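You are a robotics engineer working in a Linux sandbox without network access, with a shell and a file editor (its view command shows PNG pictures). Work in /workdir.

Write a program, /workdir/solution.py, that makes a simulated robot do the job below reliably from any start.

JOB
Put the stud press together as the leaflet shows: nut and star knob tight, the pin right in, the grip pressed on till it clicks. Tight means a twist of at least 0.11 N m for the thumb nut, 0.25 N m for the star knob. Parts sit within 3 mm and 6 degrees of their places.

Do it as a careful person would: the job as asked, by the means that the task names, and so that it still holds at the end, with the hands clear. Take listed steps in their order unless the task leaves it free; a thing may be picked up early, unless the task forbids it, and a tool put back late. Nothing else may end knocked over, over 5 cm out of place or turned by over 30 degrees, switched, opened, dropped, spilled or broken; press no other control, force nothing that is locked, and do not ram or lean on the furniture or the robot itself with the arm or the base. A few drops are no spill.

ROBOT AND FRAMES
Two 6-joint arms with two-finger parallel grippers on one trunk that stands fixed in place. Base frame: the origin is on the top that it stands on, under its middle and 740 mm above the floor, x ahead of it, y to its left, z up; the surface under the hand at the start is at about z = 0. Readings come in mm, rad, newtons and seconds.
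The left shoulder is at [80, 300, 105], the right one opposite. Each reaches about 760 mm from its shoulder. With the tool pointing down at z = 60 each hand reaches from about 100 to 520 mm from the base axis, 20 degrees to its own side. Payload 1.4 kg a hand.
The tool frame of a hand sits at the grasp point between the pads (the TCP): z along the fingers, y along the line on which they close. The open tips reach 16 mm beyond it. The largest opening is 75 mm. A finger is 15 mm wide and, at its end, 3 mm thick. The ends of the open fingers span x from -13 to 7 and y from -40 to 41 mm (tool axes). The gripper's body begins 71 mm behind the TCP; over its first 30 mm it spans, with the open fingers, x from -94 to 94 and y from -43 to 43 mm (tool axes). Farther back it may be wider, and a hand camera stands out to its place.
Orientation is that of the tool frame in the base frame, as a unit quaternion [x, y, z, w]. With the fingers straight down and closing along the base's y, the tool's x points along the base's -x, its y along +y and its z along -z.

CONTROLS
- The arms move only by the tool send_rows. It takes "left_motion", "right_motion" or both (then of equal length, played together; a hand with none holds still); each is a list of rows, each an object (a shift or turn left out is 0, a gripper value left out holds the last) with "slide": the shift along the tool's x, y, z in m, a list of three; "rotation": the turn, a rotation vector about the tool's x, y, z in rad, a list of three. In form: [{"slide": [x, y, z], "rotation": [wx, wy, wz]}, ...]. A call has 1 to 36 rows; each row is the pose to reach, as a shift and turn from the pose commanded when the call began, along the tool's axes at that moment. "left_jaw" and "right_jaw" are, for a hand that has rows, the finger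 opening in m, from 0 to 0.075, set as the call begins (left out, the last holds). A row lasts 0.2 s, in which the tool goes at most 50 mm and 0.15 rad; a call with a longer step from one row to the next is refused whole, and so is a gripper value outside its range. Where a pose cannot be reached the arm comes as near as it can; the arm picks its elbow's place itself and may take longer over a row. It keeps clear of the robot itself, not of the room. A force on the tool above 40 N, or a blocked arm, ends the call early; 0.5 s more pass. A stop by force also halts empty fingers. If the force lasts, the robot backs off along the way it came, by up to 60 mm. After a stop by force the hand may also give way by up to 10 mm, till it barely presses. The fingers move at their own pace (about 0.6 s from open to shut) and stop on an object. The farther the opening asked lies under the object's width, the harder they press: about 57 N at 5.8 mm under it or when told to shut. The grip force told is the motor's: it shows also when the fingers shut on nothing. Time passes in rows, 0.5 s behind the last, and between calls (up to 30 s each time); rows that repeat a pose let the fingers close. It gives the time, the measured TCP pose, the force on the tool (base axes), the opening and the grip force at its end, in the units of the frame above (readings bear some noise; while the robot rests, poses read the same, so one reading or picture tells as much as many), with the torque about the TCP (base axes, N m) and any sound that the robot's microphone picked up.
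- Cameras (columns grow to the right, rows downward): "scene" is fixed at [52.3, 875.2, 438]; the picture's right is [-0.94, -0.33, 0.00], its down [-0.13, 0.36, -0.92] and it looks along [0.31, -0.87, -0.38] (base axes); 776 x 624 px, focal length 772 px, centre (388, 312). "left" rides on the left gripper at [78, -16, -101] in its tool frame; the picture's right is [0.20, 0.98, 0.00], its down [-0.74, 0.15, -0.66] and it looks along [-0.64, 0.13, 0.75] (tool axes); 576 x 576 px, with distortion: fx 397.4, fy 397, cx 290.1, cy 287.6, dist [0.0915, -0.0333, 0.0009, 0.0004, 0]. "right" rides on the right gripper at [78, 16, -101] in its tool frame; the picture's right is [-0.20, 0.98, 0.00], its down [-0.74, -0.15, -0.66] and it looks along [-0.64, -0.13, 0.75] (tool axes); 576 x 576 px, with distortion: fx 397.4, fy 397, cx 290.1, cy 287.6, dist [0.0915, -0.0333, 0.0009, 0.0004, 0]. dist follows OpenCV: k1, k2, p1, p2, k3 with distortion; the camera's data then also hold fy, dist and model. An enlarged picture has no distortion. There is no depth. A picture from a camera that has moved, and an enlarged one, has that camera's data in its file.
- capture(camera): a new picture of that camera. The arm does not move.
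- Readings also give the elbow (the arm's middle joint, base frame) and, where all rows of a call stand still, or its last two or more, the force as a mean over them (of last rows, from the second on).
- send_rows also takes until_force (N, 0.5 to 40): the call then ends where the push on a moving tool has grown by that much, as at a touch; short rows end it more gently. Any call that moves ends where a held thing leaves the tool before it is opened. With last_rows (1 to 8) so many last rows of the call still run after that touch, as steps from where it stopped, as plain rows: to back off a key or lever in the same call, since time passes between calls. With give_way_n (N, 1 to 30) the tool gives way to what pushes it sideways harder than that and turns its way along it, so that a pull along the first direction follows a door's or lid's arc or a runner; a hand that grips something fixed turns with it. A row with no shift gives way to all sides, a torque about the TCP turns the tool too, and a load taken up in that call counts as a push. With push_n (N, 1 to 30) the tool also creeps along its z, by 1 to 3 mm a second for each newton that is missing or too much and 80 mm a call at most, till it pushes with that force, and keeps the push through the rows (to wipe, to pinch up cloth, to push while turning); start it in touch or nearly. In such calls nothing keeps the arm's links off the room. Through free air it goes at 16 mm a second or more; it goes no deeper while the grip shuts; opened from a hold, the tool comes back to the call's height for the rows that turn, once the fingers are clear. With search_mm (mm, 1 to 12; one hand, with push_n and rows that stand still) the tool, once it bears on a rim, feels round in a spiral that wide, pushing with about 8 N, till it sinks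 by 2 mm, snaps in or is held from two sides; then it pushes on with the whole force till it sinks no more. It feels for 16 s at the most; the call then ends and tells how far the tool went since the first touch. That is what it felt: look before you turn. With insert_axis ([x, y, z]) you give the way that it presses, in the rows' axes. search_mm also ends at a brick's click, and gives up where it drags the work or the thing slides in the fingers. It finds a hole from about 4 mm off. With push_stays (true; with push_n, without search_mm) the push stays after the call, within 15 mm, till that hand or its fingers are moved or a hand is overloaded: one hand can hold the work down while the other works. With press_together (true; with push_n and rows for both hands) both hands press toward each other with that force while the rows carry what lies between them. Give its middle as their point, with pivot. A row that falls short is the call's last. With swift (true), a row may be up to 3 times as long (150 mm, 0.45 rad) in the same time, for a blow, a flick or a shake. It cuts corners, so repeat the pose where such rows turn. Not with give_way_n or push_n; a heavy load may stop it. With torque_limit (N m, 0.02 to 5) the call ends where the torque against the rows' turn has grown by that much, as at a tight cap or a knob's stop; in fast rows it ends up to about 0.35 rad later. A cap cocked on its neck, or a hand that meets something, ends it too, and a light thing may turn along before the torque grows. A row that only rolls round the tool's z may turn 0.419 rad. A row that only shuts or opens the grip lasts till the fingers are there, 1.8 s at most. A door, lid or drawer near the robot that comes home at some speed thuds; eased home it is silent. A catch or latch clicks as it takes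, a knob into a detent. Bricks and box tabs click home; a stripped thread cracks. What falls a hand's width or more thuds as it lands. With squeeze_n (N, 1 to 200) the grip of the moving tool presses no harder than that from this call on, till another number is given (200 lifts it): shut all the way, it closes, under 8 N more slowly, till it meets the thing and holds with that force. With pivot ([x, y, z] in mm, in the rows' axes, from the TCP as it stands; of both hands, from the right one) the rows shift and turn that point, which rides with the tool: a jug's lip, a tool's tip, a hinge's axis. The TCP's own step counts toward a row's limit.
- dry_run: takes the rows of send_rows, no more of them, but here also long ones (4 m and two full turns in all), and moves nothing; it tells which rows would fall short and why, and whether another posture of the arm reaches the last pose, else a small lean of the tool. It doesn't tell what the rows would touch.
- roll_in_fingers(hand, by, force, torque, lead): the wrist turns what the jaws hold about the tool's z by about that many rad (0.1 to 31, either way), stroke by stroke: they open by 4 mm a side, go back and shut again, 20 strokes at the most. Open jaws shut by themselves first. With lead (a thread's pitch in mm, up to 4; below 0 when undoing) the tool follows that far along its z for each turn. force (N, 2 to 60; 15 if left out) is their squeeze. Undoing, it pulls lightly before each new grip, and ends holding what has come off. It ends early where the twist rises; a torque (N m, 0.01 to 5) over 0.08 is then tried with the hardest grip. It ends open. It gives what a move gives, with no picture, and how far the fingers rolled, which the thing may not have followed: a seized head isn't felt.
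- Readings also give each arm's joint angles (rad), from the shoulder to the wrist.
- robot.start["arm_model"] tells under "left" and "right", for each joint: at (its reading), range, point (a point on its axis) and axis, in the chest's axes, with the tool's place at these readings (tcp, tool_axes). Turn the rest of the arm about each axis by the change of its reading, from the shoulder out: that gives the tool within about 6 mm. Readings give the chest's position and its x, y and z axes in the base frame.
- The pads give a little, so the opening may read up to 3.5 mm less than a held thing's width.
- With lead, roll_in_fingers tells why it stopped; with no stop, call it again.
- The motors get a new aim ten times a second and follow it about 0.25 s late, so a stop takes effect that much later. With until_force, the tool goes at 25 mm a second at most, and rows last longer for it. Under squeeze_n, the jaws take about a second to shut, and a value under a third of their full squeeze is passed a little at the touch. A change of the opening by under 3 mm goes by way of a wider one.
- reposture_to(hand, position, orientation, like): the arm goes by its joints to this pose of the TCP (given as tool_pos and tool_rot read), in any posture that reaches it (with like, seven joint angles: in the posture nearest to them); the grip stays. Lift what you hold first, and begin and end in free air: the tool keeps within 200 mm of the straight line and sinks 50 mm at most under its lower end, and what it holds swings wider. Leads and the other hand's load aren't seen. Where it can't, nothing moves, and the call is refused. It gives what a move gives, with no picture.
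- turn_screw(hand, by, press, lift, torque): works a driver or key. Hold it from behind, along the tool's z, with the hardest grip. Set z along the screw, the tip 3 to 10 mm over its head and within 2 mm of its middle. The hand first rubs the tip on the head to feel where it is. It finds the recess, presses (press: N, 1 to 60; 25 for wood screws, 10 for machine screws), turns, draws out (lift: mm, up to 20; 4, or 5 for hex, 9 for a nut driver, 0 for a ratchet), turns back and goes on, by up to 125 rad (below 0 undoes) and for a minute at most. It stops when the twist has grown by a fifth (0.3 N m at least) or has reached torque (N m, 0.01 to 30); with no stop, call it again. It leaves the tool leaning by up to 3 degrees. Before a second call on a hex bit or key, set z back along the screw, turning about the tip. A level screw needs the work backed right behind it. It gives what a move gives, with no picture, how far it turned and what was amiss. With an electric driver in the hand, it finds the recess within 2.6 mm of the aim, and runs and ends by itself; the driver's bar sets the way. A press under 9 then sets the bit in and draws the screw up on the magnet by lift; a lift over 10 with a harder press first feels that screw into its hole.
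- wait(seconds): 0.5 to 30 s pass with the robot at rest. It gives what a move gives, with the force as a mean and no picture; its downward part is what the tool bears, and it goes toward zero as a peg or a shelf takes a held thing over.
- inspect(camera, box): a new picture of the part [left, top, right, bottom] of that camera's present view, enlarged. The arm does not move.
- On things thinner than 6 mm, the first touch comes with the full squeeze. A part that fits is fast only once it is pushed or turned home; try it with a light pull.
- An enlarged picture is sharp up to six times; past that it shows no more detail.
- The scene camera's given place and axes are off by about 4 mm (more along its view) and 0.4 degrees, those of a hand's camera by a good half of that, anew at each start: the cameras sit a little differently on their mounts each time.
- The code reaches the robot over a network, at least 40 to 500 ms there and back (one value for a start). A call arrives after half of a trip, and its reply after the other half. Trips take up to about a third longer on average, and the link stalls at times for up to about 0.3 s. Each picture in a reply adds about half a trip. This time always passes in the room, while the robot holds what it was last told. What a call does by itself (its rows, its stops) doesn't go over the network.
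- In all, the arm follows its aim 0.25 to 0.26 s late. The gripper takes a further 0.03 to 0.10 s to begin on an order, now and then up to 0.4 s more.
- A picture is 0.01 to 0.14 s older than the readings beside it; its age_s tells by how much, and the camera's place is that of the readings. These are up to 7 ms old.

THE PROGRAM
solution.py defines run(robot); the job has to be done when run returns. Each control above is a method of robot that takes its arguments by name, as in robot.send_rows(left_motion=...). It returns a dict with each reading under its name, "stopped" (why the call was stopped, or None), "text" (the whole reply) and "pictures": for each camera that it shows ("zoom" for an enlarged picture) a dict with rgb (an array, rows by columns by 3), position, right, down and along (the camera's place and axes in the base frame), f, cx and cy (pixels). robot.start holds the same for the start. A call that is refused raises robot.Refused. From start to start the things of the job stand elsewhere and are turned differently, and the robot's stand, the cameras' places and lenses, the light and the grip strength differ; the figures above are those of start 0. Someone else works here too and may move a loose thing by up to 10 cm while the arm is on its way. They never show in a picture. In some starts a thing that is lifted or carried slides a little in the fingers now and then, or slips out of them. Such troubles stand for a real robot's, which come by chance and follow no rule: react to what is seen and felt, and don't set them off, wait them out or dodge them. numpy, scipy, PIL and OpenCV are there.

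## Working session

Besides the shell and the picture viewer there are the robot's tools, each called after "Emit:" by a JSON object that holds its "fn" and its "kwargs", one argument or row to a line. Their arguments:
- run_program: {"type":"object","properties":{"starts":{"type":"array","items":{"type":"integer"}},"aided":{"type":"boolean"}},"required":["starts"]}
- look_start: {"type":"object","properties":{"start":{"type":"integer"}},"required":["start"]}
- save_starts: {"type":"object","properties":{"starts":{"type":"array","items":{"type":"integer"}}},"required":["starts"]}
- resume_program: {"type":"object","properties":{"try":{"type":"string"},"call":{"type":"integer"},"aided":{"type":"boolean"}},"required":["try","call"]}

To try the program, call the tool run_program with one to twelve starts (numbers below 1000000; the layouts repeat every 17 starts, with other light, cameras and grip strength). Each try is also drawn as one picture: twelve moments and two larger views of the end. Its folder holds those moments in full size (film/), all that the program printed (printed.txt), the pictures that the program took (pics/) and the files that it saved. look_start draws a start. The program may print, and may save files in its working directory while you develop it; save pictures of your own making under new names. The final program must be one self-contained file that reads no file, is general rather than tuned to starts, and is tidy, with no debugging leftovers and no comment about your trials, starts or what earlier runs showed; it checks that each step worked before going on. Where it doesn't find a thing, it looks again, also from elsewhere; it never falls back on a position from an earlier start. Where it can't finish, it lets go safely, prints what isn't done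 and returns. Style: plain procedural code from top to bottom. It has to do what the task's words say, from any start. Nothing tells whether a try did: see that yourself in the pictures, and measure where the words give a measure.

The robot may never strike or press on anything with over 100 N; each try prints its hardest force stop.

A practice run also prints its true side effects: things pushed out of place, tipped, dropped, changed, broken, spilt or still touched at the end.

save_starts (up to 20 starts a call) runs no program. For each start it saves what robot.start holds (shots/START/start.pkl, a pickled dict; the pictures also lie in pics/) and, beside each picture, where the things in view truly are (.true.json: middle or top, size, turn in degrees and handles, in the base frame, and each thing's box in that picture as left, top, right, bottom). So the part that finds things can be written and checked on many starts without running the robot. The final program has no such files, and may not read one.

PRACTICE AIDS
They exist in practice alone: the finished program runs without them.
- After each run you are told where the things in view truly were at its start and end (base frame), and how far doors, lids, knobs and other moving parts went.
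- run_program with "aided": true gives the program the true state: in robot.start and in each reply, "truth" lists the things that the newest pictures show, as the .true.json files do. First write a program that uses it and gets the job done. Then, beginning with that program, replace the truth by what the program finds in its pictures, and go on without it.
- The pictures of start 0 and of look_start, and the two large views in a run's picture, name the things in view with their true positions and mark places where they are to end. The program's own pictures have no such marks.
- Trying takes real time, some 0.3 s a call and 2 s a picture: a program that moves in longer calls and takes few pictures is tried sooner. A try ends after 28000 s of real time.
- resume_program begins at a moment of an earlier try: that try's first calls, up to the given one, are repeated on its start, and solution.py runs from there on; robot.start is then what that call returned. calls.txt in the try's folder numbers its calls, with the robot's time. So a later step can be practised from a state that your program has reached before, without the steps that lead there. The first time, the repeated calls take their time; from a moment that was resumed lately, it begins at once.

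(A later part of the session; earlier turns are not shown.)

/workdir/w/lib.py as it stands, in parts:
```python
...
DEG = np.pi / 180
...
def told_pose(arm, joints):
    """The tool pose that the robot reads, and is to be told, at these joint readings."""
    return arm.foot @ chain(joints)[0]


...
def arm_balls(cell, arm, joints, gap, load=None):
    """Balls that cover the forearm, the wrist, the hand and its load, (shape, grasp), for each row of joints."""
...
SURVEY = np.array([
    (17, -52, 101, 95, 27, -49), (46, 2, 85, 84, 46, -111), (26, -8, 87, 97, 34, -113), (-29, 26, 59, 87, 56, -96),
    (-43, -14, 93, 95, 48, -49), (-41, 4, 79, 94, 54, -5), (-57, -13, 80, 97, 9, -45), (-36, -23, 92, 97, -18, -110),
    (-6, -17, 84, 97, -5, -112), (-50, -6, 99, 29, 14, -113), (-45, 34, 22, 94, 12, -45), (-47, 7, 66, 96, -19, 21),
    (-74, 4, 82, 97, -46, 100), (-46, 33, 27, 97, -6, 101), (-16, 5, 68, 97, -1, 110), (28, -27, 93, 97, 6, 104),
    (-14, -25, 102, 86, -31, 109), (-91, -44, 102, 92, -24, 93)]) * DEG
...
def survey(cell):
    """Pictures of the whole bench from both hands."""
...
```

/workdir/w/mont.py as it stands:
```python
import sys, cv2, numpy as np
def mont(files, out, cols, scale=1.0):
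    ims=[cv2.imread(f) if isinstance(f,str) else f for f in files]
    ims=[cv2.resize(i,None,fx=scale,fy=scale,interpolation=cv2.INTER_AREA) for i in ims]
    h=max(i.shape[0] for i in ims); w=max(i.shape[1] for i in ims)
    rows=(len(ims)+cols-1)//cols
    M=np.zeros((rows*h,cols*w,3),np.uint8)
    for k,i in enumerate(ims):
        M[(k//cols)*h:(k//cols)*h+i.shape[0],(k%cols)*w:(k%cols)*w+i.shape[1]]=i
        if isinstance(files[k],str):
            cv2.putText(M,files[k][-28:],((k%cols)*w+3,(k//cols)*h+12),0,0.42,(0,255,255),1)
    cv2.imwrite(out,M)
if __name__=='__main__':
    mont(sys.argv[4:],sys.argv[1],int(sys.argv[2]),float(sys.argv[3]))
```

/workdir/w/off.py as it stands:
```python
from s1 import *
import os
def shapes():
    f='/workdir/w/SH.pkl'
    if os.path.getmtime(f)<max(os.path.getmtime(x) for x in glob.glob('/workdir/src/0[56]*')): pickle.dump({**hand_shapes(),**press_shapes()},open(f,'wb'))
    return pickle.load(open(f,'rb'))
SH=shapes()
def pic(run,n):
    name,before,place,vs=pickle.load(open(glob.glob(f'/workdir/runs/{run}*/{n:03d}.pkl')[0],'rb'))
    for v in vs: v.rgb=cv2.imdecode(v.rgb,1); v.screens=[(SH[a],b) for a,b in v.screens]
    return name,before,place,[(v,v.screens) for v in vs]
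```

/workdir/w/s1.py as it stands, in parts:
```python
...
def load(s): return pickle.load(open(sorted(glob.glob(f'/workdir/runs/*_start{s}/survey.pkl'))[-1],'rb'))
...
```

```bash
cd /workdir && X='settle\|anchor' W=200 w/L 009_start7 'thread nut' 'before head'; grep -h -o '[^.]*leant[^.]*' runs/00[6-9]*/replies.txt | sort | uniq -c; grep -l leant runs/*/replies.txt
```

```text
[427] SNAP thread nut call 245 t 531.30 cpu 76.78
[429] grasp nut 2 match 0.85 [1.36 0.2 -0.18 -0.08 -0.83 -0.02] gap 19.60
[429] on thread (np.float64(7.781389001718449), np.float64(2.1689324524556977), np.float64(0.02886754444782602))
[429] strokes -56.00 8.00
[431] turn 0 -28.00 [8.06 4.48 0.01] [2.13 0.45 2.53] [-0.03 -0.01 0.06] 19.60 54.90 [-0.22 0.32 0.28 0.07 0.57 -0.09]
[433] turn 0 -56.00 [6.1 2.74 0.02] [3.83 2.03 1.31] [-0.17 0.36 0.03] 19.80 55.40 [0.1 -0.07 0.18 0.49 0.8 -0.51]
[435] seated nut match 0.89 [5.24 0.3 0.35] [0.01 0.3 5.24 -0.13 -0.32 47.61]
[441] turn 1 -24.00 [5.67 2.19 0.01] [2.31 0.32 2.75] [-0.08 0.06 -0.01] 20.30 12.40 [0. 0.16 0.7 -0.3 0.17 0.1]
[443] turn 1 -56.00 [5.72 1.77 0.01] [1.54 0.07 1.55] [-0.02 0.01 0.02] 20.30 12.10 [0.16 0.19 0.46 -0.03 0.54 0.06]
[449] turn 2 -24.00 [6.22 2.1 0.02] [2.44 0.12 2.23] [-0.02 0.04 0.] 20.30 13.10 [-0.11 0.35 0.65 -0.24 -0.11 0.11]
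[451] turn 2 -56.00 [6.03 1.57 0.01] [1.29 0.09 2.72] [-0.01 0.01 -0.02] 20.30 13.50 [0.13 0.24 0.49 -0.1 0.46 0.29]
[455] turn 3 -24.00 [6.56 1.74 0.01] [2.01 -0.32 2.57] [-0.03 0.02 0.01] 20.30 11.80 [0.01 0.26 0.83 -0.44 -0.01 0.36]
[457] turn 3 -56.00 [6.22 1.27 0.02] [1.4 -0.9 3.09] [0. 0. 0.01] 20.10 11.40 [0.3 0.43 0.25 0.04 0.6 0.11]
[459] seated nut match 0.90 [4.74 0.34 0.64] [0.11 0.32 4.74 -0.35 -0.58 47.36]
[465] turn 4 -24.00 [5.61 2.19 0.02] [2.39 0.16 3.13] [-0.11 0.04 0.] 19.90 12.10 [-0.19 0.38 0.62 -0.27 -0.18 -0.11]
[466] turn 4 -56.00 [5.87 1.8 0.01] [2.32 -0.15 2.63] [-0.08 0.02 0.02] 19.90 13.10 [0.23 0.03 0.81 -0.41 0.66 0.4]
[472] turn 5 -24.00 [4.43 1.18 0.02] [2.39 0.29 2.28] [-0.04 0.02 0.01] 19.90 11.40 [-0.1 0.25 0.61 -0.26 -0.41 -0.1]
[473] turn 5 -56.00 [4.45 1.34 0.01] [1.75 0.03 2.07] [-0.05 0.01 0.03] 19.90 11.60 [0.09 0.09 0.53 -0.15 0.26 0.21]
[479] turn 6 -24.00 [5.22 1.76 0.02] [2.22 0.56 2.86] [-0.11 0.06 -0.01] 19.90 14.00 [-0.04 0.37 0.51 -0.11 -0.11 0.03]
[480] turn 6 -56.00 [5.01 1.48 0.01] [1.71 0.13 2.37] [-0.08 0.14 0.02] 19.90 14.00 [0.03 0.26 0.43 -0.07 0.24 -0.13]
[483] seated nut match 0.89 [4.13 0.33 0.69] [0.11 0.31 4.13 -0.23 -0.67 47.24]
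[488] turn 7 -24.00 [4.84 2.04 0.01] [2.31 0.56 2.51] [-0.09 0.03 0.03] 19.90 10.90 [-0.13 0.32 0.62 -0.31 -0.09 -0.04]
[490] turn 7 -56.00 [4.97 2.49 0.02] [2.22 0.02 1.48] [-0.02 0.14 0.02] 19.90 10.30 [0.02 0.37 0.26 0.28 0.56 -0.28]
[496] turn 8 -24.00 [4.77 2.26 0.01] [1.58 0.37 1.54] [-0.04 0.01 0.02] 19.90 13.90 [-0.09 0.26 0.64 -0.28 0.08 0.26]
[498] turn 8 -56.00 [5.17 2.41 0.02] [2.28 1.08 1.98] [-0.02 0.14 0.01] 19.90 13.50 [0.03 0.39 0.28 0.23 0.57 -0.27]
[502] turn 9 -24.00 [4.7 2.31 0.02] [2.98 0.72 2.42] [-0.07 0.08 0.01] 20.10 12.00 [-0.15 0.55 0.25 0.1 -0.04 -0.1]
[504] turn 9 -56.00 [4.8 1.9 0.01] [2.83 0.73 1.92] [-0.09 0.11 0.04] 19.90 11.20 [-0. 0.28 0.42 -0.01 0.4 -0.09]
[506] seated nut match 0.90 [3.78 0.29 0.45] [-0.01 0.3 3.78 -0.21 -0.42 47.6]
[510] turn 10 -24.00 [4.97 2.24 0.01] [2.55 0.63 2.78] [-0.08 0.04 -0.01] 19.90 13.30 [0.03 0.44 0.42 -0.14 0.31 0.2]
[511] turn 10 -56.00 [4.98 1.83 0.02] [2.76 0.24 2.91] [-0.09 0.09 0.07] 19.90 12.40 [0.03 0.43 0.36 0.05 0.33 -0.08]
[516] turn 11 -24.00 [4.13 1.98 0.01] [3.23 0.57 2.27] [-0.08 0.07 0.03] 19.90 13.20 [-0.15 0.2 0.77 -0.35 -0.25 -0.06]
[518] turn 11 -56.00 [4.07 2. 0.02] [2.02 0.37 2.54] [-0.08 0.09 0.] 19.90 13.20 [0.04 0.44 0.06 0.43 0.46 -0.26]
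[523] turn 12 -24.00 [5.13 2.3 0.02] [1.93 0.17 2.45] [-0.09 0.04 0.03] 20.10 13.70 [-0.04 0.61 0.26 0.07 0.19 0.26]
[524] turn 12 -56.00 [5.1 2.19 0.02] [1.33 -0.31 2.29] [0. 0.03 0.] 19.90 12.30 [-0.03 0.32 0.52 -0.03 0.35 0.2]
[527] seated nut match 0.91 [3.29 0.28 0.44] [-0.06 0.28 3.29 -0.19 -0.41 48.35]
[531] turn 13 -24.00 [4.47 2.39 0.01] [2.26 -0.07 2.02] [-0.04 0.01 0.01] 20.10 13.50 [-0.14 0.2 0.88 -0.54 0.01 0.22]
[532] turn 13 -56.00 [4.6 2.24 0.02] [1.59 0.58 1.85] [-0.05 0.06 0.04] 19.90 12.80 [0.07 0.29 0.5 -0.04 0.56 -0.04]
[537] turn 14 -24.00 [4.82 2.26 0.02] [2.67 0.34 2.43] [-0.12 0.1 -0.03] 20.10 13.70 [-0.09 0.52 0.49 -0.19 0.05 -0.03]
[539] turn 14 -56.00 [4.66 1.72 0.01] [1.83 -0.48 2.38] [0.01 0.02 0.01] 20.10 13.70 [0.2 0.18 0.69 -0.3 0.58 0.44]
[544] turn 15 -24.00 [3.97 2.51 0.01] [1.46 0.4 1.68] [-0.06 -0.02 0.03] 20.30 11.70 [-0.17 0.2 0.76 -0.42 0.01 0.19]
[546] turn 15 -56.00 [4.18 2.6 0.02] [1.18 -0.26 1.45] [-0.05 0. 0.05] 20.30 11.40 [-0.03 0.28 0.44 0.12 0.43 -0.22]
[548] seated nut match 0.89 [2.76 0.38 1.1] [0.24 0.29 2.76 -0.51 -1.03 48.11]
[554] seated nut match 0.87 [2.84 0.35 0.39] [-0. 0.35 2.84 -0.56 0.46 109.18]
[554] TROUBLE the nut does not sit right
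[555] SNAP before head call 345 t 731.80 cpu 79.81
      1 the right forearm leant on something, up to 18 N
      1 the right forearm leant on something, up to 19 N
      1 the right forearm leant on something, up to 20 N
      1 the right forearm leant on something, up to 22 N
      1 the right forearm leant on something, up to 32 N
      1 the right forearm leant on something, up to 34 N
runs/007_start0/replies.txt
runs/009_start0/replies.txt
runs/009_start8/replies.txt
```

```bash
cd /workdir && ls runs/009_start8 runs/009_start8/film; ls runs/009_start7/film; X='anchor' W=200 w/L 009_start7 'before head' 'XXXX' | head -60
```

```text
runs/009_start8:
calls.txt
film
film.png
log.txt
pics
printed.txt
rec.txt
replies.txt
solution.py

runs/009_start8/film:
00_0s.png
01_8s.png
02_20s.png
03_27s.png
04_34s.png
05_42s.png
06_58s.png
07_63s.png
08_70s.png
09_78s.png
10_97s.png
11_99s.png
00_0s.png
01_29s.png
02_72s.png
03_103s.png
04_134s.png
05_199s.png
06_280s.png
07_355s.png
08_441s.png
09_554s.png
10_770s.png
11_903s.png
[555] SNAP before head call 345 t 731.80 cpu 79.81
[584] close head 1 match 0.80 [0.14 -0.06 0.9 -0. 0.01 0.1] [128.58 -241.87 1.17]
[584] plan head 3.92 pick_up right 0
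[598] settle [-0.02 0.08 1.34] [0.06 -0.05 0.29]
[599] hover head right match 0.78 671.08 [-0.23 0.31 0. 0.01 0.01 -0.22]
[600] settle [0.86 -0.75 -0.04] [0.04 -0.05 -0.07]
[601] settle [0.76 -0.65 -0.04] [0.03 -0.05 -0.07]
[601] settle [-0.75 0.33 0.14] [0.03 -0.08 -0.07]
[603] shut 35.70 of 36.00 55.00 [0.75 -0.63 -0.39 -0.1 -0. 0.01]
[607] settle [-3.5 -11.89 15.98] [-3.2 0.65 0.2]
[608] settle [-0.22 -3.8 4.51] [-1.14 -0.1 0.29]
[609] settle [0.14 -1.08 1.66] [-0.32 0.06 0.37]
[609] grasp head 1 match 0.82 [-0.28 0.27 -0.29 -0.09 -0.17 -0.01] gap 35.70
[609] plan head 1.14 None right 0
[610] SNAP held head call 365 t 795.70 cpu 104.86
[621] settle [26.26 15.72 21.82] [6.03 -5.12 -0.84]
[623] settle [24.67 13.19 18.31] [3.92 -5.52 -0.58]
[624] settle [17.48 5.47 8.31] [1.61 -3.54 -1.01]
[625] settle [17.2 4.57 6.9] [1.35 -3.65 -0.98]
[631] grasp head 2 match 0.64 [-0.98 -0.19 1.01 0.02 -0.54 -0.19] gap 35.70
[634] line [17.98 1.13 -4.53 -0.22 -3.54 -0.6]
[638] grasp head 2 match 0.75 [0.28 -0.1 0.69 0.05 0.54 -0.01] gap 35.70
[638] line [17.01 -0.04 -1.82 -0.88 -2.8 -1.39]
[640] line [15.74 -0.65 -1. 0.42 -2.39 -1.62]
[644] grasp head 2 match 0.75 [-0.01 0.09 -0.62 0.03 -0.25 0.08] gap 35.70
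[644] line [16.54 -0.34 -0.64 0.03 -2.64 -1.63]
[646] line [15.42 -0.96 -0.04 -0.57 -2.05 -1.58]
[650] grasp head 2 match 0.70 [0.02 -0.05 0.39 -0.02 0.17 -0.03] gap 35.70
[650] line [14.34 1.16 0.98 0.15 -1.44 -2.11]
[652] feed 36.00 38.91 [-13.54 1.83 38.87 0.79 0.86 2.67] [-0. -0. 0.] [-17.11 -3.17 1.47]
[654] feed 36.00 38.82 [-13.79 1.7 38.78 0.34 1.71 2.92] [-0.12 -0.03 -0.] [-17.89 -2.36 0.56]
[656] feed 36.00 38.76 [-14.65 2.56 38.72 0.32 2.85 3.26] [-0.05 -0.2 0.] [-19.22 -1.98 1.2]
[658] line [14.37 -1.69 3.87 0.22 -4.3 -3.48]
[660] STOP right stopped in row 13 (right hand): the arm was blocked; the commanded pose is now the measured one [-20.3 -0.57 -1.13]
[662] grasp head 2 match 0.83 [2.25 -2.01 -1.2 0.34 -0.35 0.31] gap 35.70
[662] line [31.24 8.18 18.56 3.92 -4.51 -4.87]
[665] line [26.42 5.77 5.12 1.57 0.22 -4.87]
[669] grasp head 2 match 0.87 [-0.13 -2.09 1.35 -0.08 0.16 -0.04] gap 35.70
[669] line [28.78 4.46 7.14 1.03 -0.71 -5.42]
[671] line [27.42 4.18 6.91 1.25 -1.57 -6.11]
[675] grasp head 2 match 0.71 [-1.9 3.84 0.11 -0.23 0.59 -0.07] gap 35.70
[675] line [23.06 6.04 8.12 0.65 -0.83 -6.27]
[678] feed 36.00 35.95 [-21.48 -3.14 35.89 -0.94 -0.89 6.02] [0.08 -0.02 0.] [-13.36 -6.19 -2.02]
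[681] feed 32.00 35.08 [-22.45 -2.29 35.02 -0.2 -0.4 6.1] [0.08 -0.02 0.] [-18.57 -9.19 -2.44]
[683] feed 36.00 35.23 [-22.43 -2.81 35.18 -1.16 1.66 6.82] [0.93 0.52 0.] [-16.78 -8.97 1.49]
[685] STOP right stopped in row 9 (right hand): the arm was blocked; the commanded pose is now the measured one [1. -0.3 -4.]
[685] feed 32.00 23.07 [-48.96 -16.54 22.95 -3.96 7.03 8.27] [0.93 0.52 0.] [1. -0.3 -4.]
[690] feed 25.00 0.80 [-30.28 -6.66 0.72 -2.14 4.59 8.02] [0.93 0.52 0.] [-4.23 -3.64 0.65]
[692] feed 18.00 -1.09 [-31.5 -3.03 -1.18 -0.16 4.53 8.82] [0.93 0.52 0.] [-3.56 -4.91 5.7]
[695] feed 11.00 -1.84 [-31.76 -1.24 -1.93 2.28 4.32 9.33] [0.93 0.52 0.] [-6.01 -7.07 9.38]
[697] feed 4.00 -2.59 [-31.85 0.16 -2.68 4.62 3.97 10.04] [0.93 0.52 0.] [-7.39 -8.69 13.73]
[700] feed -1.50 -3.39 [-31.94 1.11 -3.47 7.04 3.95 10.78] [0.93 0.52 0.] [-9.53 -11.1 18.26]
```

View /workdir/w/leaflet_keep.png

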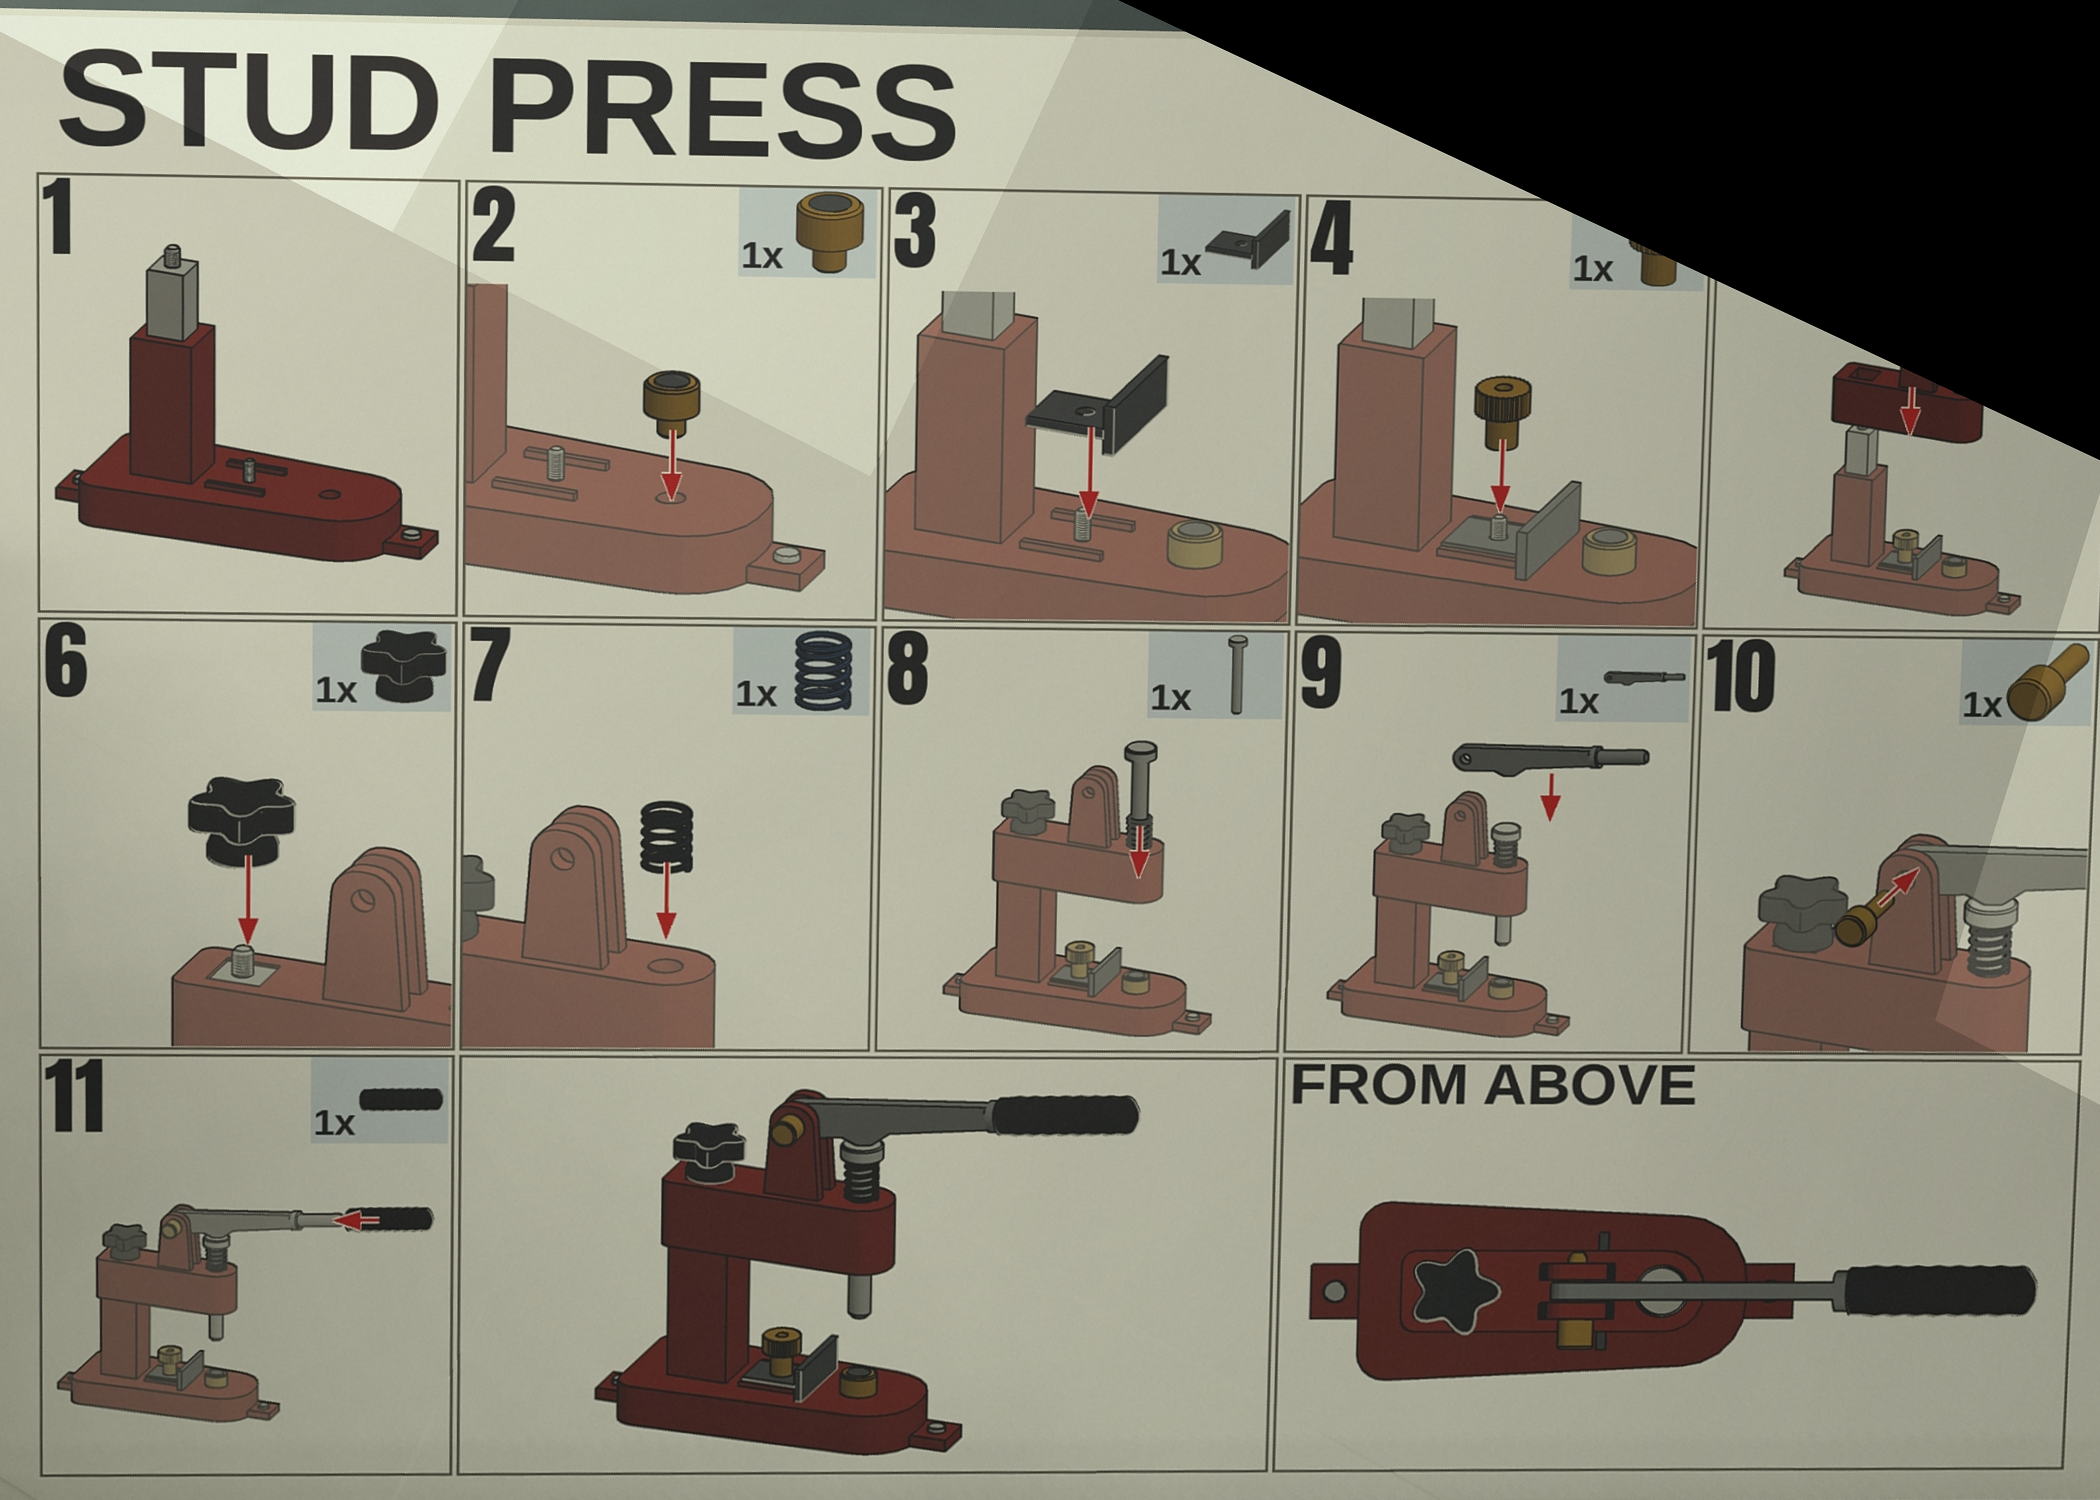

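```bash
cd /workdir && python3 w/mont.py w/m.png 2 1 runs/009_start8/film/10_97s.png runs/009_start8/film/11_99s.png runs/009_start7/film/10_770s.png runs/009_start7/film/11_903s.png; grep -B3 -A22 leant runs/009_start0/replies.txt | grep -e '^#' -e leant -e 'right' | cut -c1-250 | head -60
```

```text
right_joint angles: [-0.768, -0.026, 0.0, 1.73, 1.271, 0.768, 1.936]
right_elbow: [69.0, -309.1, 369.2]
right joints allow a turn about the tool's z of: [0.0, -4.189]
the right forearm leant on something, up to 20 N
# 43 capture {'camera': 'right'} 
# 44 send_rows {'right_motion': 7} 
right_tool_pos: [361.9, -324.0, 214.8]
right_tool_rot: [0.898, 0.324, 0.239, -0.179]
right_ft_force: [2.3, -1.9, 1.9]
right_mean force: [0.11, -0.45, -0.12]
right_torque: [0.02, 0.02, -0.03]
right_finger_gap: 3.8
right_grip_force: 0.0
right_joint angles: [-0.517, -0.075, 0.0, 1.754, 1.419, 0.967, 1.946]
right_elbow: [59.9, -300.2, 368.1]
right joints allow a turn about the tool's z of: [0.0, -4.189]
the right forearm leant on something, up to 18 N
# 45 capture {'camera': 'right'} 
# 46 send_rows {'right_motion': 16} 
right_tool_pos: [340.3, 40.9, 233.1]
right_tool_rot: [0.462, 0.754, 0.269, -0.383]
right_ft_force: [0.7, 0.5, -0.6]
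right_mean force: [0.3, -0.22, 0.15]
right_torque: [0.03, 0.0, 0.0]
right_finger_gap: 3.8
right_grip_force: 0.1
```

View /workdir/w/m.png

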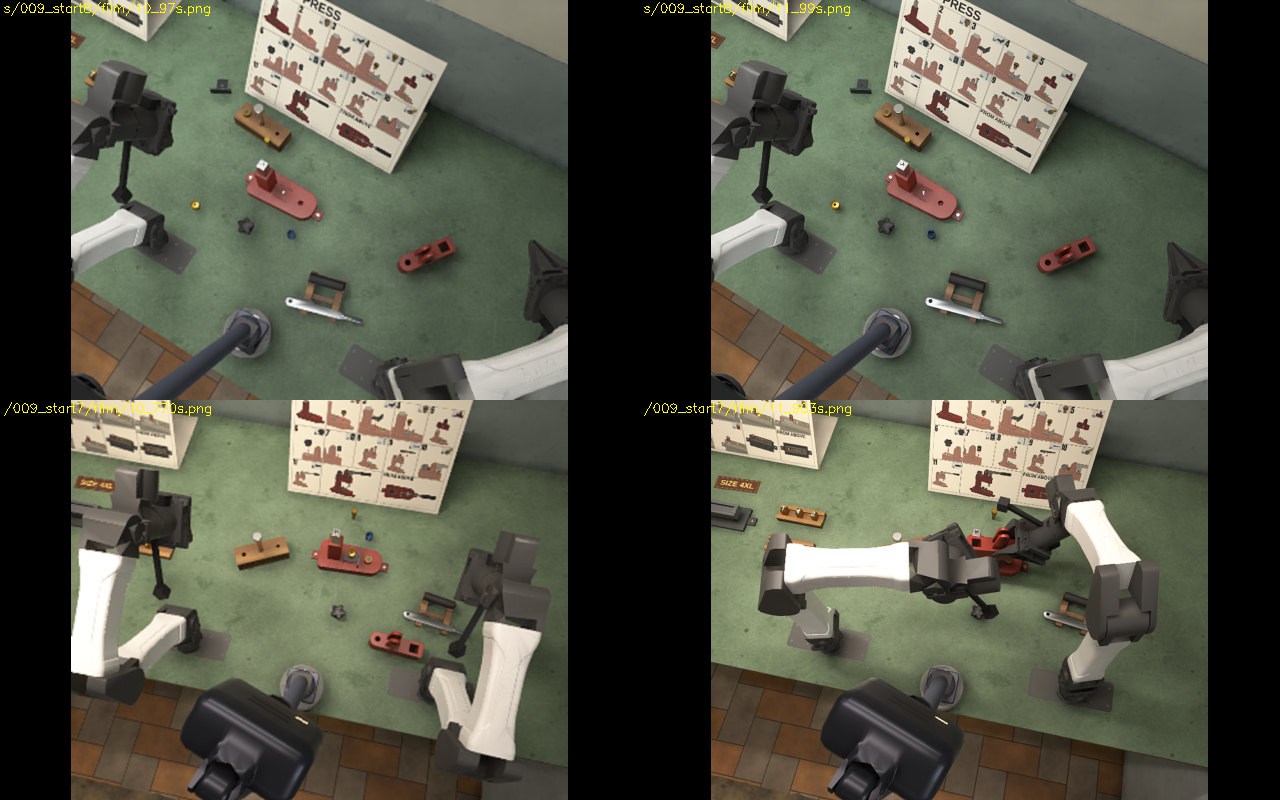

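```bash
cd /workdir && ls shots | head -30; ls shots/0 shots/0/pics; python3 w/mont.py w/m.png 2 1 shots/0/pics/*scene.png shots/2/pics/*scene.png shots/4/pics/*scene.png shots/6/pics/*scene.png; python3 - <<'E'
import json,glob
for s in (0,7,8):
    names={}
    for f in glob.glob(f'/workdir/shots/{s}/pics/*.true.json'):
        d=json.load(open(f))
        for t in (d if isinstance(d,list) else d.get('things',d)):
            names[t['name'] if isinstance(t,dict) else t]=t if isinstance(t,dict) else d[t]
    print(s)
    for n,t in names.items(): print('  ',str({k:v for k,v in t.items() if k!='box'})[:200])
    break
E
```

```text
0
1
10
11
12
13
14
15
16
2
3
4
5
6
7
8
9
shots/0:
pics
start.pkl

shots/0/pics:
000_left.json
000_left.png
000_left.true.json
000_right.json
000_right.png
000_right.true.json
000_scene.json
000_scene.png
000_scene.true.json
0
   {'name': 'lower die', 'centre': [425.0, 359.0, 37.0], 'size': [20.0, 20.0, 22.0], 'yaw': -81.0, 'tilt': 0, 'foot_top_z': [26.0, 48.0]}
   {'name': 'edge guide', 'centre': [337.0, 425.0, 10.0], 'size': [40.0, 52.0, 20.0], 'yaw': -94.0, 'tilt': 0, 'foot_top_z': [0.0, 20.0]}
   {'name': 'press head', 'centre': [447.0, -68.0, 48.0], 'size': [128.0, 36.0, 96.0], 'yaw': -49.0, 'tilt': 0, 'foot_top_z': [0.0, 96.0]}
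   {'name': 'return spring', 'centre': [338.0, 317.0, 13.0], 'size': [19.0, 19.0, 26.0], 'yaw': -55.0, 'tilt': 0, 'foot_top_z': [0.0, 26.0]}
   {'name': 'press ram', 'centre': [432.0, 314.0, 58.0], 'size': [23.0, 23.0, 108.0], 'yaw': -81.0, 'tilt': 0, 'foot_top_z': [4.0, 112.0]}
   {'name': 'press lever', 'centre': [257.0, -181.0, 16.0], 'size': [27.0, 18.0, 171.0], 'yaw': 9.0, 'tilt': 90, 'foot_top_z': [7.0, 25.0]}
   {'name': 'pivot pin', 'centre': [469.0, 104.0, 22.0], 'size': [15.0, 15.0, 43.0], 'yaw': -27.0, 'tilt': 0, 'foot_top_z': [0.0, 43.0]}
   {'name': 'thumb nut', 'centre': [336.0, 230.0, 12.0], 'size': [21.0, 21.0, 24.0], 'yaw': 84.0, 'tilt': 0, 'foot_top_z': [0.0, 24.0]}
   {'name': 'star knob', 'centre': [219.0, 165.0, 13.0], 'size': [36.0, 38.0, 25.0], 'yaw': 68.0, 'tilt': 0, 'foot_top_z': [0.0, 25.0]}
   {'name': 'lever grip', 'centre': [312.0, -162.0, 23.0], 'size': [22.0, 22.0, 80.0], 'yaw': 9.0, 'tilt': 90, 'foot_top_z': [10.0, 36.0]}
   {'name': 'parts block', 'centre': [432.0, 314.0, 18.0], 'size': [136.0, 50.0, 36.0], 'yaw': -81.0, 'tilt': 0, 'foot_top_z': [0.0, 36.0]}
   {'name': 'lever rest', 'centre': [283.0, -167.0, 9.0], 'size': [80.0, 94.0, 17.0], 'yaw': -81.0, 'tilt': 0, 'foot_top_z': [0.0, 17.0]}
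   {'name': 'press leaflet', 'centre': [630.0, 71.0, 133.0], 'size': [420.0, 193.0, 265.0], 'yaw': -91.0, 'tilt': 0, 'foot_top_z': [0.0, 265.0]}
```

View /workdir/w/m.png

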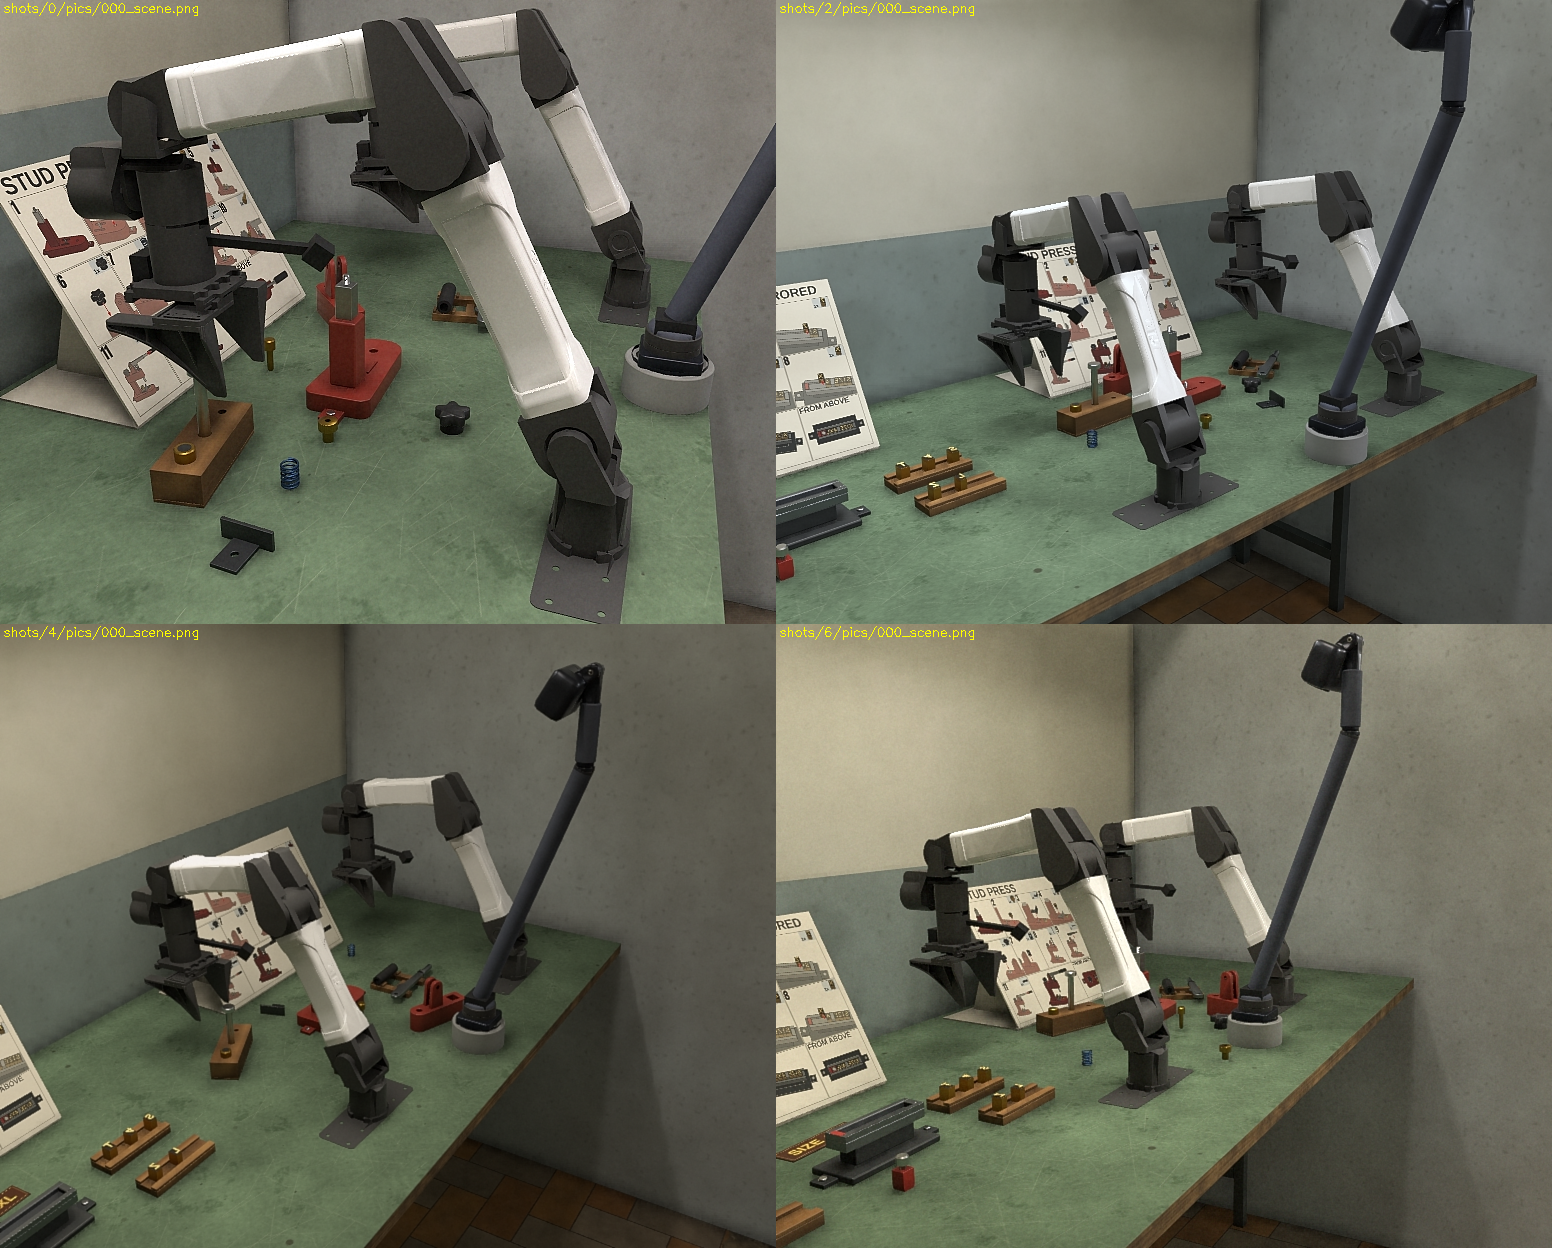

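```bash
cd /workdir/w && cat s1.py | head -30; cat > q1.py <<'E'
from off import *
import json
for s in range(17):
    names={}
    for f in glob.glob(f'/workdir/shots/{s}/pics/*.true.json'):
        for t in json.load(open(f)): names[t['name']]=t
    out=[]
    for n,t in names.items():
        if any(k in n for k in ('leaflet','press base','card','sheet')): out.append((n,[int(v) for v in t['centre'][:2]],int(t['yaw'])))
    mine=[t for n,t in names.items() if n in('lower die','edge guide','press head','return spring','press ram','press lever','pivot pin','thumb nut','star knob','lever grip','parts block','lever rest')]
    oth=[(n,[int(v) for v in t['centre'][:2]]) for n,t in names.items() if t not in mine and 'leaflet' not in n and 'press base' not in n]
    print(s,out,'ymin',min(t['centre'][1] for t in mine),'ymax',max(t['centre'][1] for t in mine),'xmax',max(t['centre'][0] for t in mine), min(oth,key=lambda o:o[1][1]) if oth else None)
# wall: from the leaning poses
cell,views,_,_=pickle.load(open('/workdir/runs/009_start0/survey.pkl','rb'))
arm=cell.arms['right']
for q in ([-0.768,-0.026,1.73,1.271,0.768,1.936],[-0.74,-0.058,1.719,1.344,0.771,1.936]):
    q=np.array(q); 
    for sg in (1,-1):
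        qq=q*[1,1,1,1,sg,1]; print(told_pose(arm,qq)[:3,3])
for q in SURVEY*[-1,1,1,1,-1,-1]:
    b=arm_balls(cell,arm,q[None],4.0)[0]; print(q/DEG,(b[:,1]-b[:,3]).min().round(),(b[:,0]+b[:,3]).max().round(),(b[:,2]-b[:,3]).min().round(), told_pose(arm,q)[:3,3])
E
python3 q1.py
```

```text
from lib import *
import pickle,glob,time,sys
from mont import mont
NAMES={'die':'lower die','guide':'edge guide','nut':'thumb nut','head':'press head','knob':'star knob','spring':'return spring','ram':'press ram','lever':'press lever','pin':'pivot pin','grip':'lever grip','block':'parts block','rest':'lever rest'}
def load(s): return pickle.load(open(sorted(glob.glob(f'/workdir/runs/*_start{s}/survey.pkl'))[-1],'rb'))
if __name__=='__main__':
    ims=[];z=[]
    for s in (0,2,3,4,6,7,8,10,12):
        cell,views,sv,truth=load(s); cell.shapes=hand_shapes() if s==0 else shp; shp=cell.shapes
        y,x=np.meshgrid(np.arange(560,-500,-1.7),np.arange(640,-80,-1.7)); G=np.dstack([x,y,0*x+10]); best=np.full(x.shape,-1.);im=np.zeros(x.shape+(3,),np.uint8)
        for v in views:
            px=project(v,G); d=unit(v.pose[:3,3]-G)[...,2]; ok=(px>0).all(2)&(px[...,0]<575)&(px[...,1]<np.minimum(215+abs(px[...,0]-288)*1.1,400))&((G-v.pose[:3,3])@v.pose[:3,2]>0)
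            k=ok&(d>best); best[k]=d[k]; im[k]=sample(v.rgb,px)[k][:,::-1]
        cv2.putText(im,str(s),(5,20),0,.7,(0,255,255),2); ims.append(im)
        if s in (2,8):
            c=np.array(truth['pivot pin']['centre']); print(truth['pivot pin'])
            vs=[v for v in views if (project(v,c)>20).all() and (project(v,c)<[556,260]).all()]; vs.sort(key=lambda v:norm(v.pose[:3,3]-c))
            z+=[overlay(v,[],crop=c+45*np.r_[np.eye(3),-np.eye(3)],size=300) for v in vs[:6]]
    mont(ims,'m.png',3); mont(z,'m2.png',6)Traceback (most recent call last):
  File "/workdir/w/q1.py", line 6, in <module>
    for t in json.load(open(f)): names[t['name']]=t
                                       ~^^^^^^^^
TypeError: string indices must be integers, not 'str'
```

```bash
cd /workdir/w && sed -i "s/for t in json.load(open(f)):/for t in json.load(open(f))['things']:/" q1.py && python3 q1.py
```

```text
0 [('press leaflet', [630, 71], -91)] ymin -181.0 ymax 425.0 xmax 469.0 None
1 [('press leaflet', [576, -41], -92)] ymin -104.0 ymax 334.0 xmax 421.0 ('letter s type', [375, 583])
2 [] ymin -252.0 ymax 268.0 xmax 472.0 ('letter s type', [375, 483])
3 [] ymin -389.0 ymax 248.0 xmax 341.0 ('letter s type', [325, 383])
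4 [('press leaflet', [572, -39], -90)] ymin -197.0 ymax 331.0 xmax 419.0 ('letter s type', [325, 533])
5 [('press leaflet', [624, 17], -91)] ymin -230.0 ymax 278.0 xmax 440.0 ('letter s type', [375, 483])
6 [('press leaflet', [523, -71], -91)] ymin -284.0 ymax 258.0 xmax 365.0 ('letter s type', [275, 433])
7 [] ymin -293.0 ymax 217.0 xmax 478.0 ('letter s type', [375, 433])
8 [('press leaflet', [577, 116], -92)] ymin -248.0 ymax 387.0 xmax 472.0 ('figure four type', [325, 625])
9 [] ymin -262.0 ymax 212.0 xmax 466.0 ('letter s type', [375, 433])
10 [('press leaflet', [567, -132], -86)] ymin -269.0 ymax 235.0 xmax 455.0 ('type stick', [230, 475])
11 [] ymin -272.0 ymax 229.0 xmax 444.0 ('letter s type', [375, 433])
12 [] ymin -329.0 ymax 119.0 xmax 448.0 ('letter s type', [375, 383])
13 [('press leaflet', [531, -66], -90)] ymin -301.0 ymax 290.0 xmax 379.0 ('type stick', [180, 475])
14 [] ymin -281.0 ymax 163.0 xmax 455.0 ('letter s type', [375, 433])
15 [] ymin -271.0 ymax 187.0 xmax 534.0 ('letter s type', [375, 433])
16 [('press leaflet', [591, -58], -91)] ymin -156.0 ymax 309.0 xmax 442.0 ('letter s type', [375, 533])
[ 227.34 -580.99  118.86]
[ 380.94 -408.3   175.23]
[ 224.66 -567.22  128.07]
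[ 375.08 -390.9   184.88]
[-17. -52. 101.  95. -27.  49.] -360.0 211.0 204.0 [ 187.04 -228.97  248.53]
[-46.   2.  85.  84. -46. 111.] -587.0 398.0 183.0 [ 390.08 -428.58  226.51]
[-26.  -8.  87.  97. -34. 113.] -462.0 388.0 205.0 [ 350.32 -300.8   227.02]
[ 29.  26.  59.  87. -56.  96.] -288.0 492.0 171.0 [339.76  40.62 235.47]
[ 43. -14.  93.  95. -48.  49.] -384.0 289.0 209.0 [100.9  -62.56 246.55]
[ 41.   4.  79.  94. -54.   5.] -328.0 358.0 204.0 [161.88 -30.28 228.36]
[ 57. -13.  80.  97.  -9.  45.] -387.0 237.0 202.0 [136.16 -78.5  227.89]
[ 36. -23.  92.  97.  18. 110.] -404.0 281.0 180.0 [ 250.1  -176.7   204.39]
[  6. -17.  84.  97.   5. 112.] -362.0 346.0 201.0 [ 313.81 -246.98  226.79]
[ 50.  -6.  99.  29. -14. 113.] -359.0 350.0 194.0 [284.95  91.84 249.42]
[ 45.  34.  22.  94. -12.  45.] -235.0 425.0 219.0 [342.77  74.72 250.02]
[ 47.   7.  66.  96.  19. -21.] -315.0 354.0 195.0 [ 312.51 -130.44  211.  ]
[  74.    4.   82.   97.   46. -100.] -316.0 294.0 183.0 [283.67 -63.02 227.43]
[  46.   33.   27.   97.    6. -101.] -235.0 477.0 216.0 [438.11   4.63 239.64]
[  16.    5.   68.   97.    1. -110.] -343.0 437.0 189.0 [ 399.73 -248.66  208.46]
[ -28.  -27.   93.   97.   -6. -104.] -517.0 284.0 191.0 [ 235.49 -421.78  212.76]
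[  14.  -25.  102.   86.   31. -109.] -396.0 321.0 196.0 [ 307.68 -363.26  218.63]
[ 91. -44. 102.  92.  24. -93.] -518.0 211.0 228.0 [ 165.04 -141.55  249.59]
```

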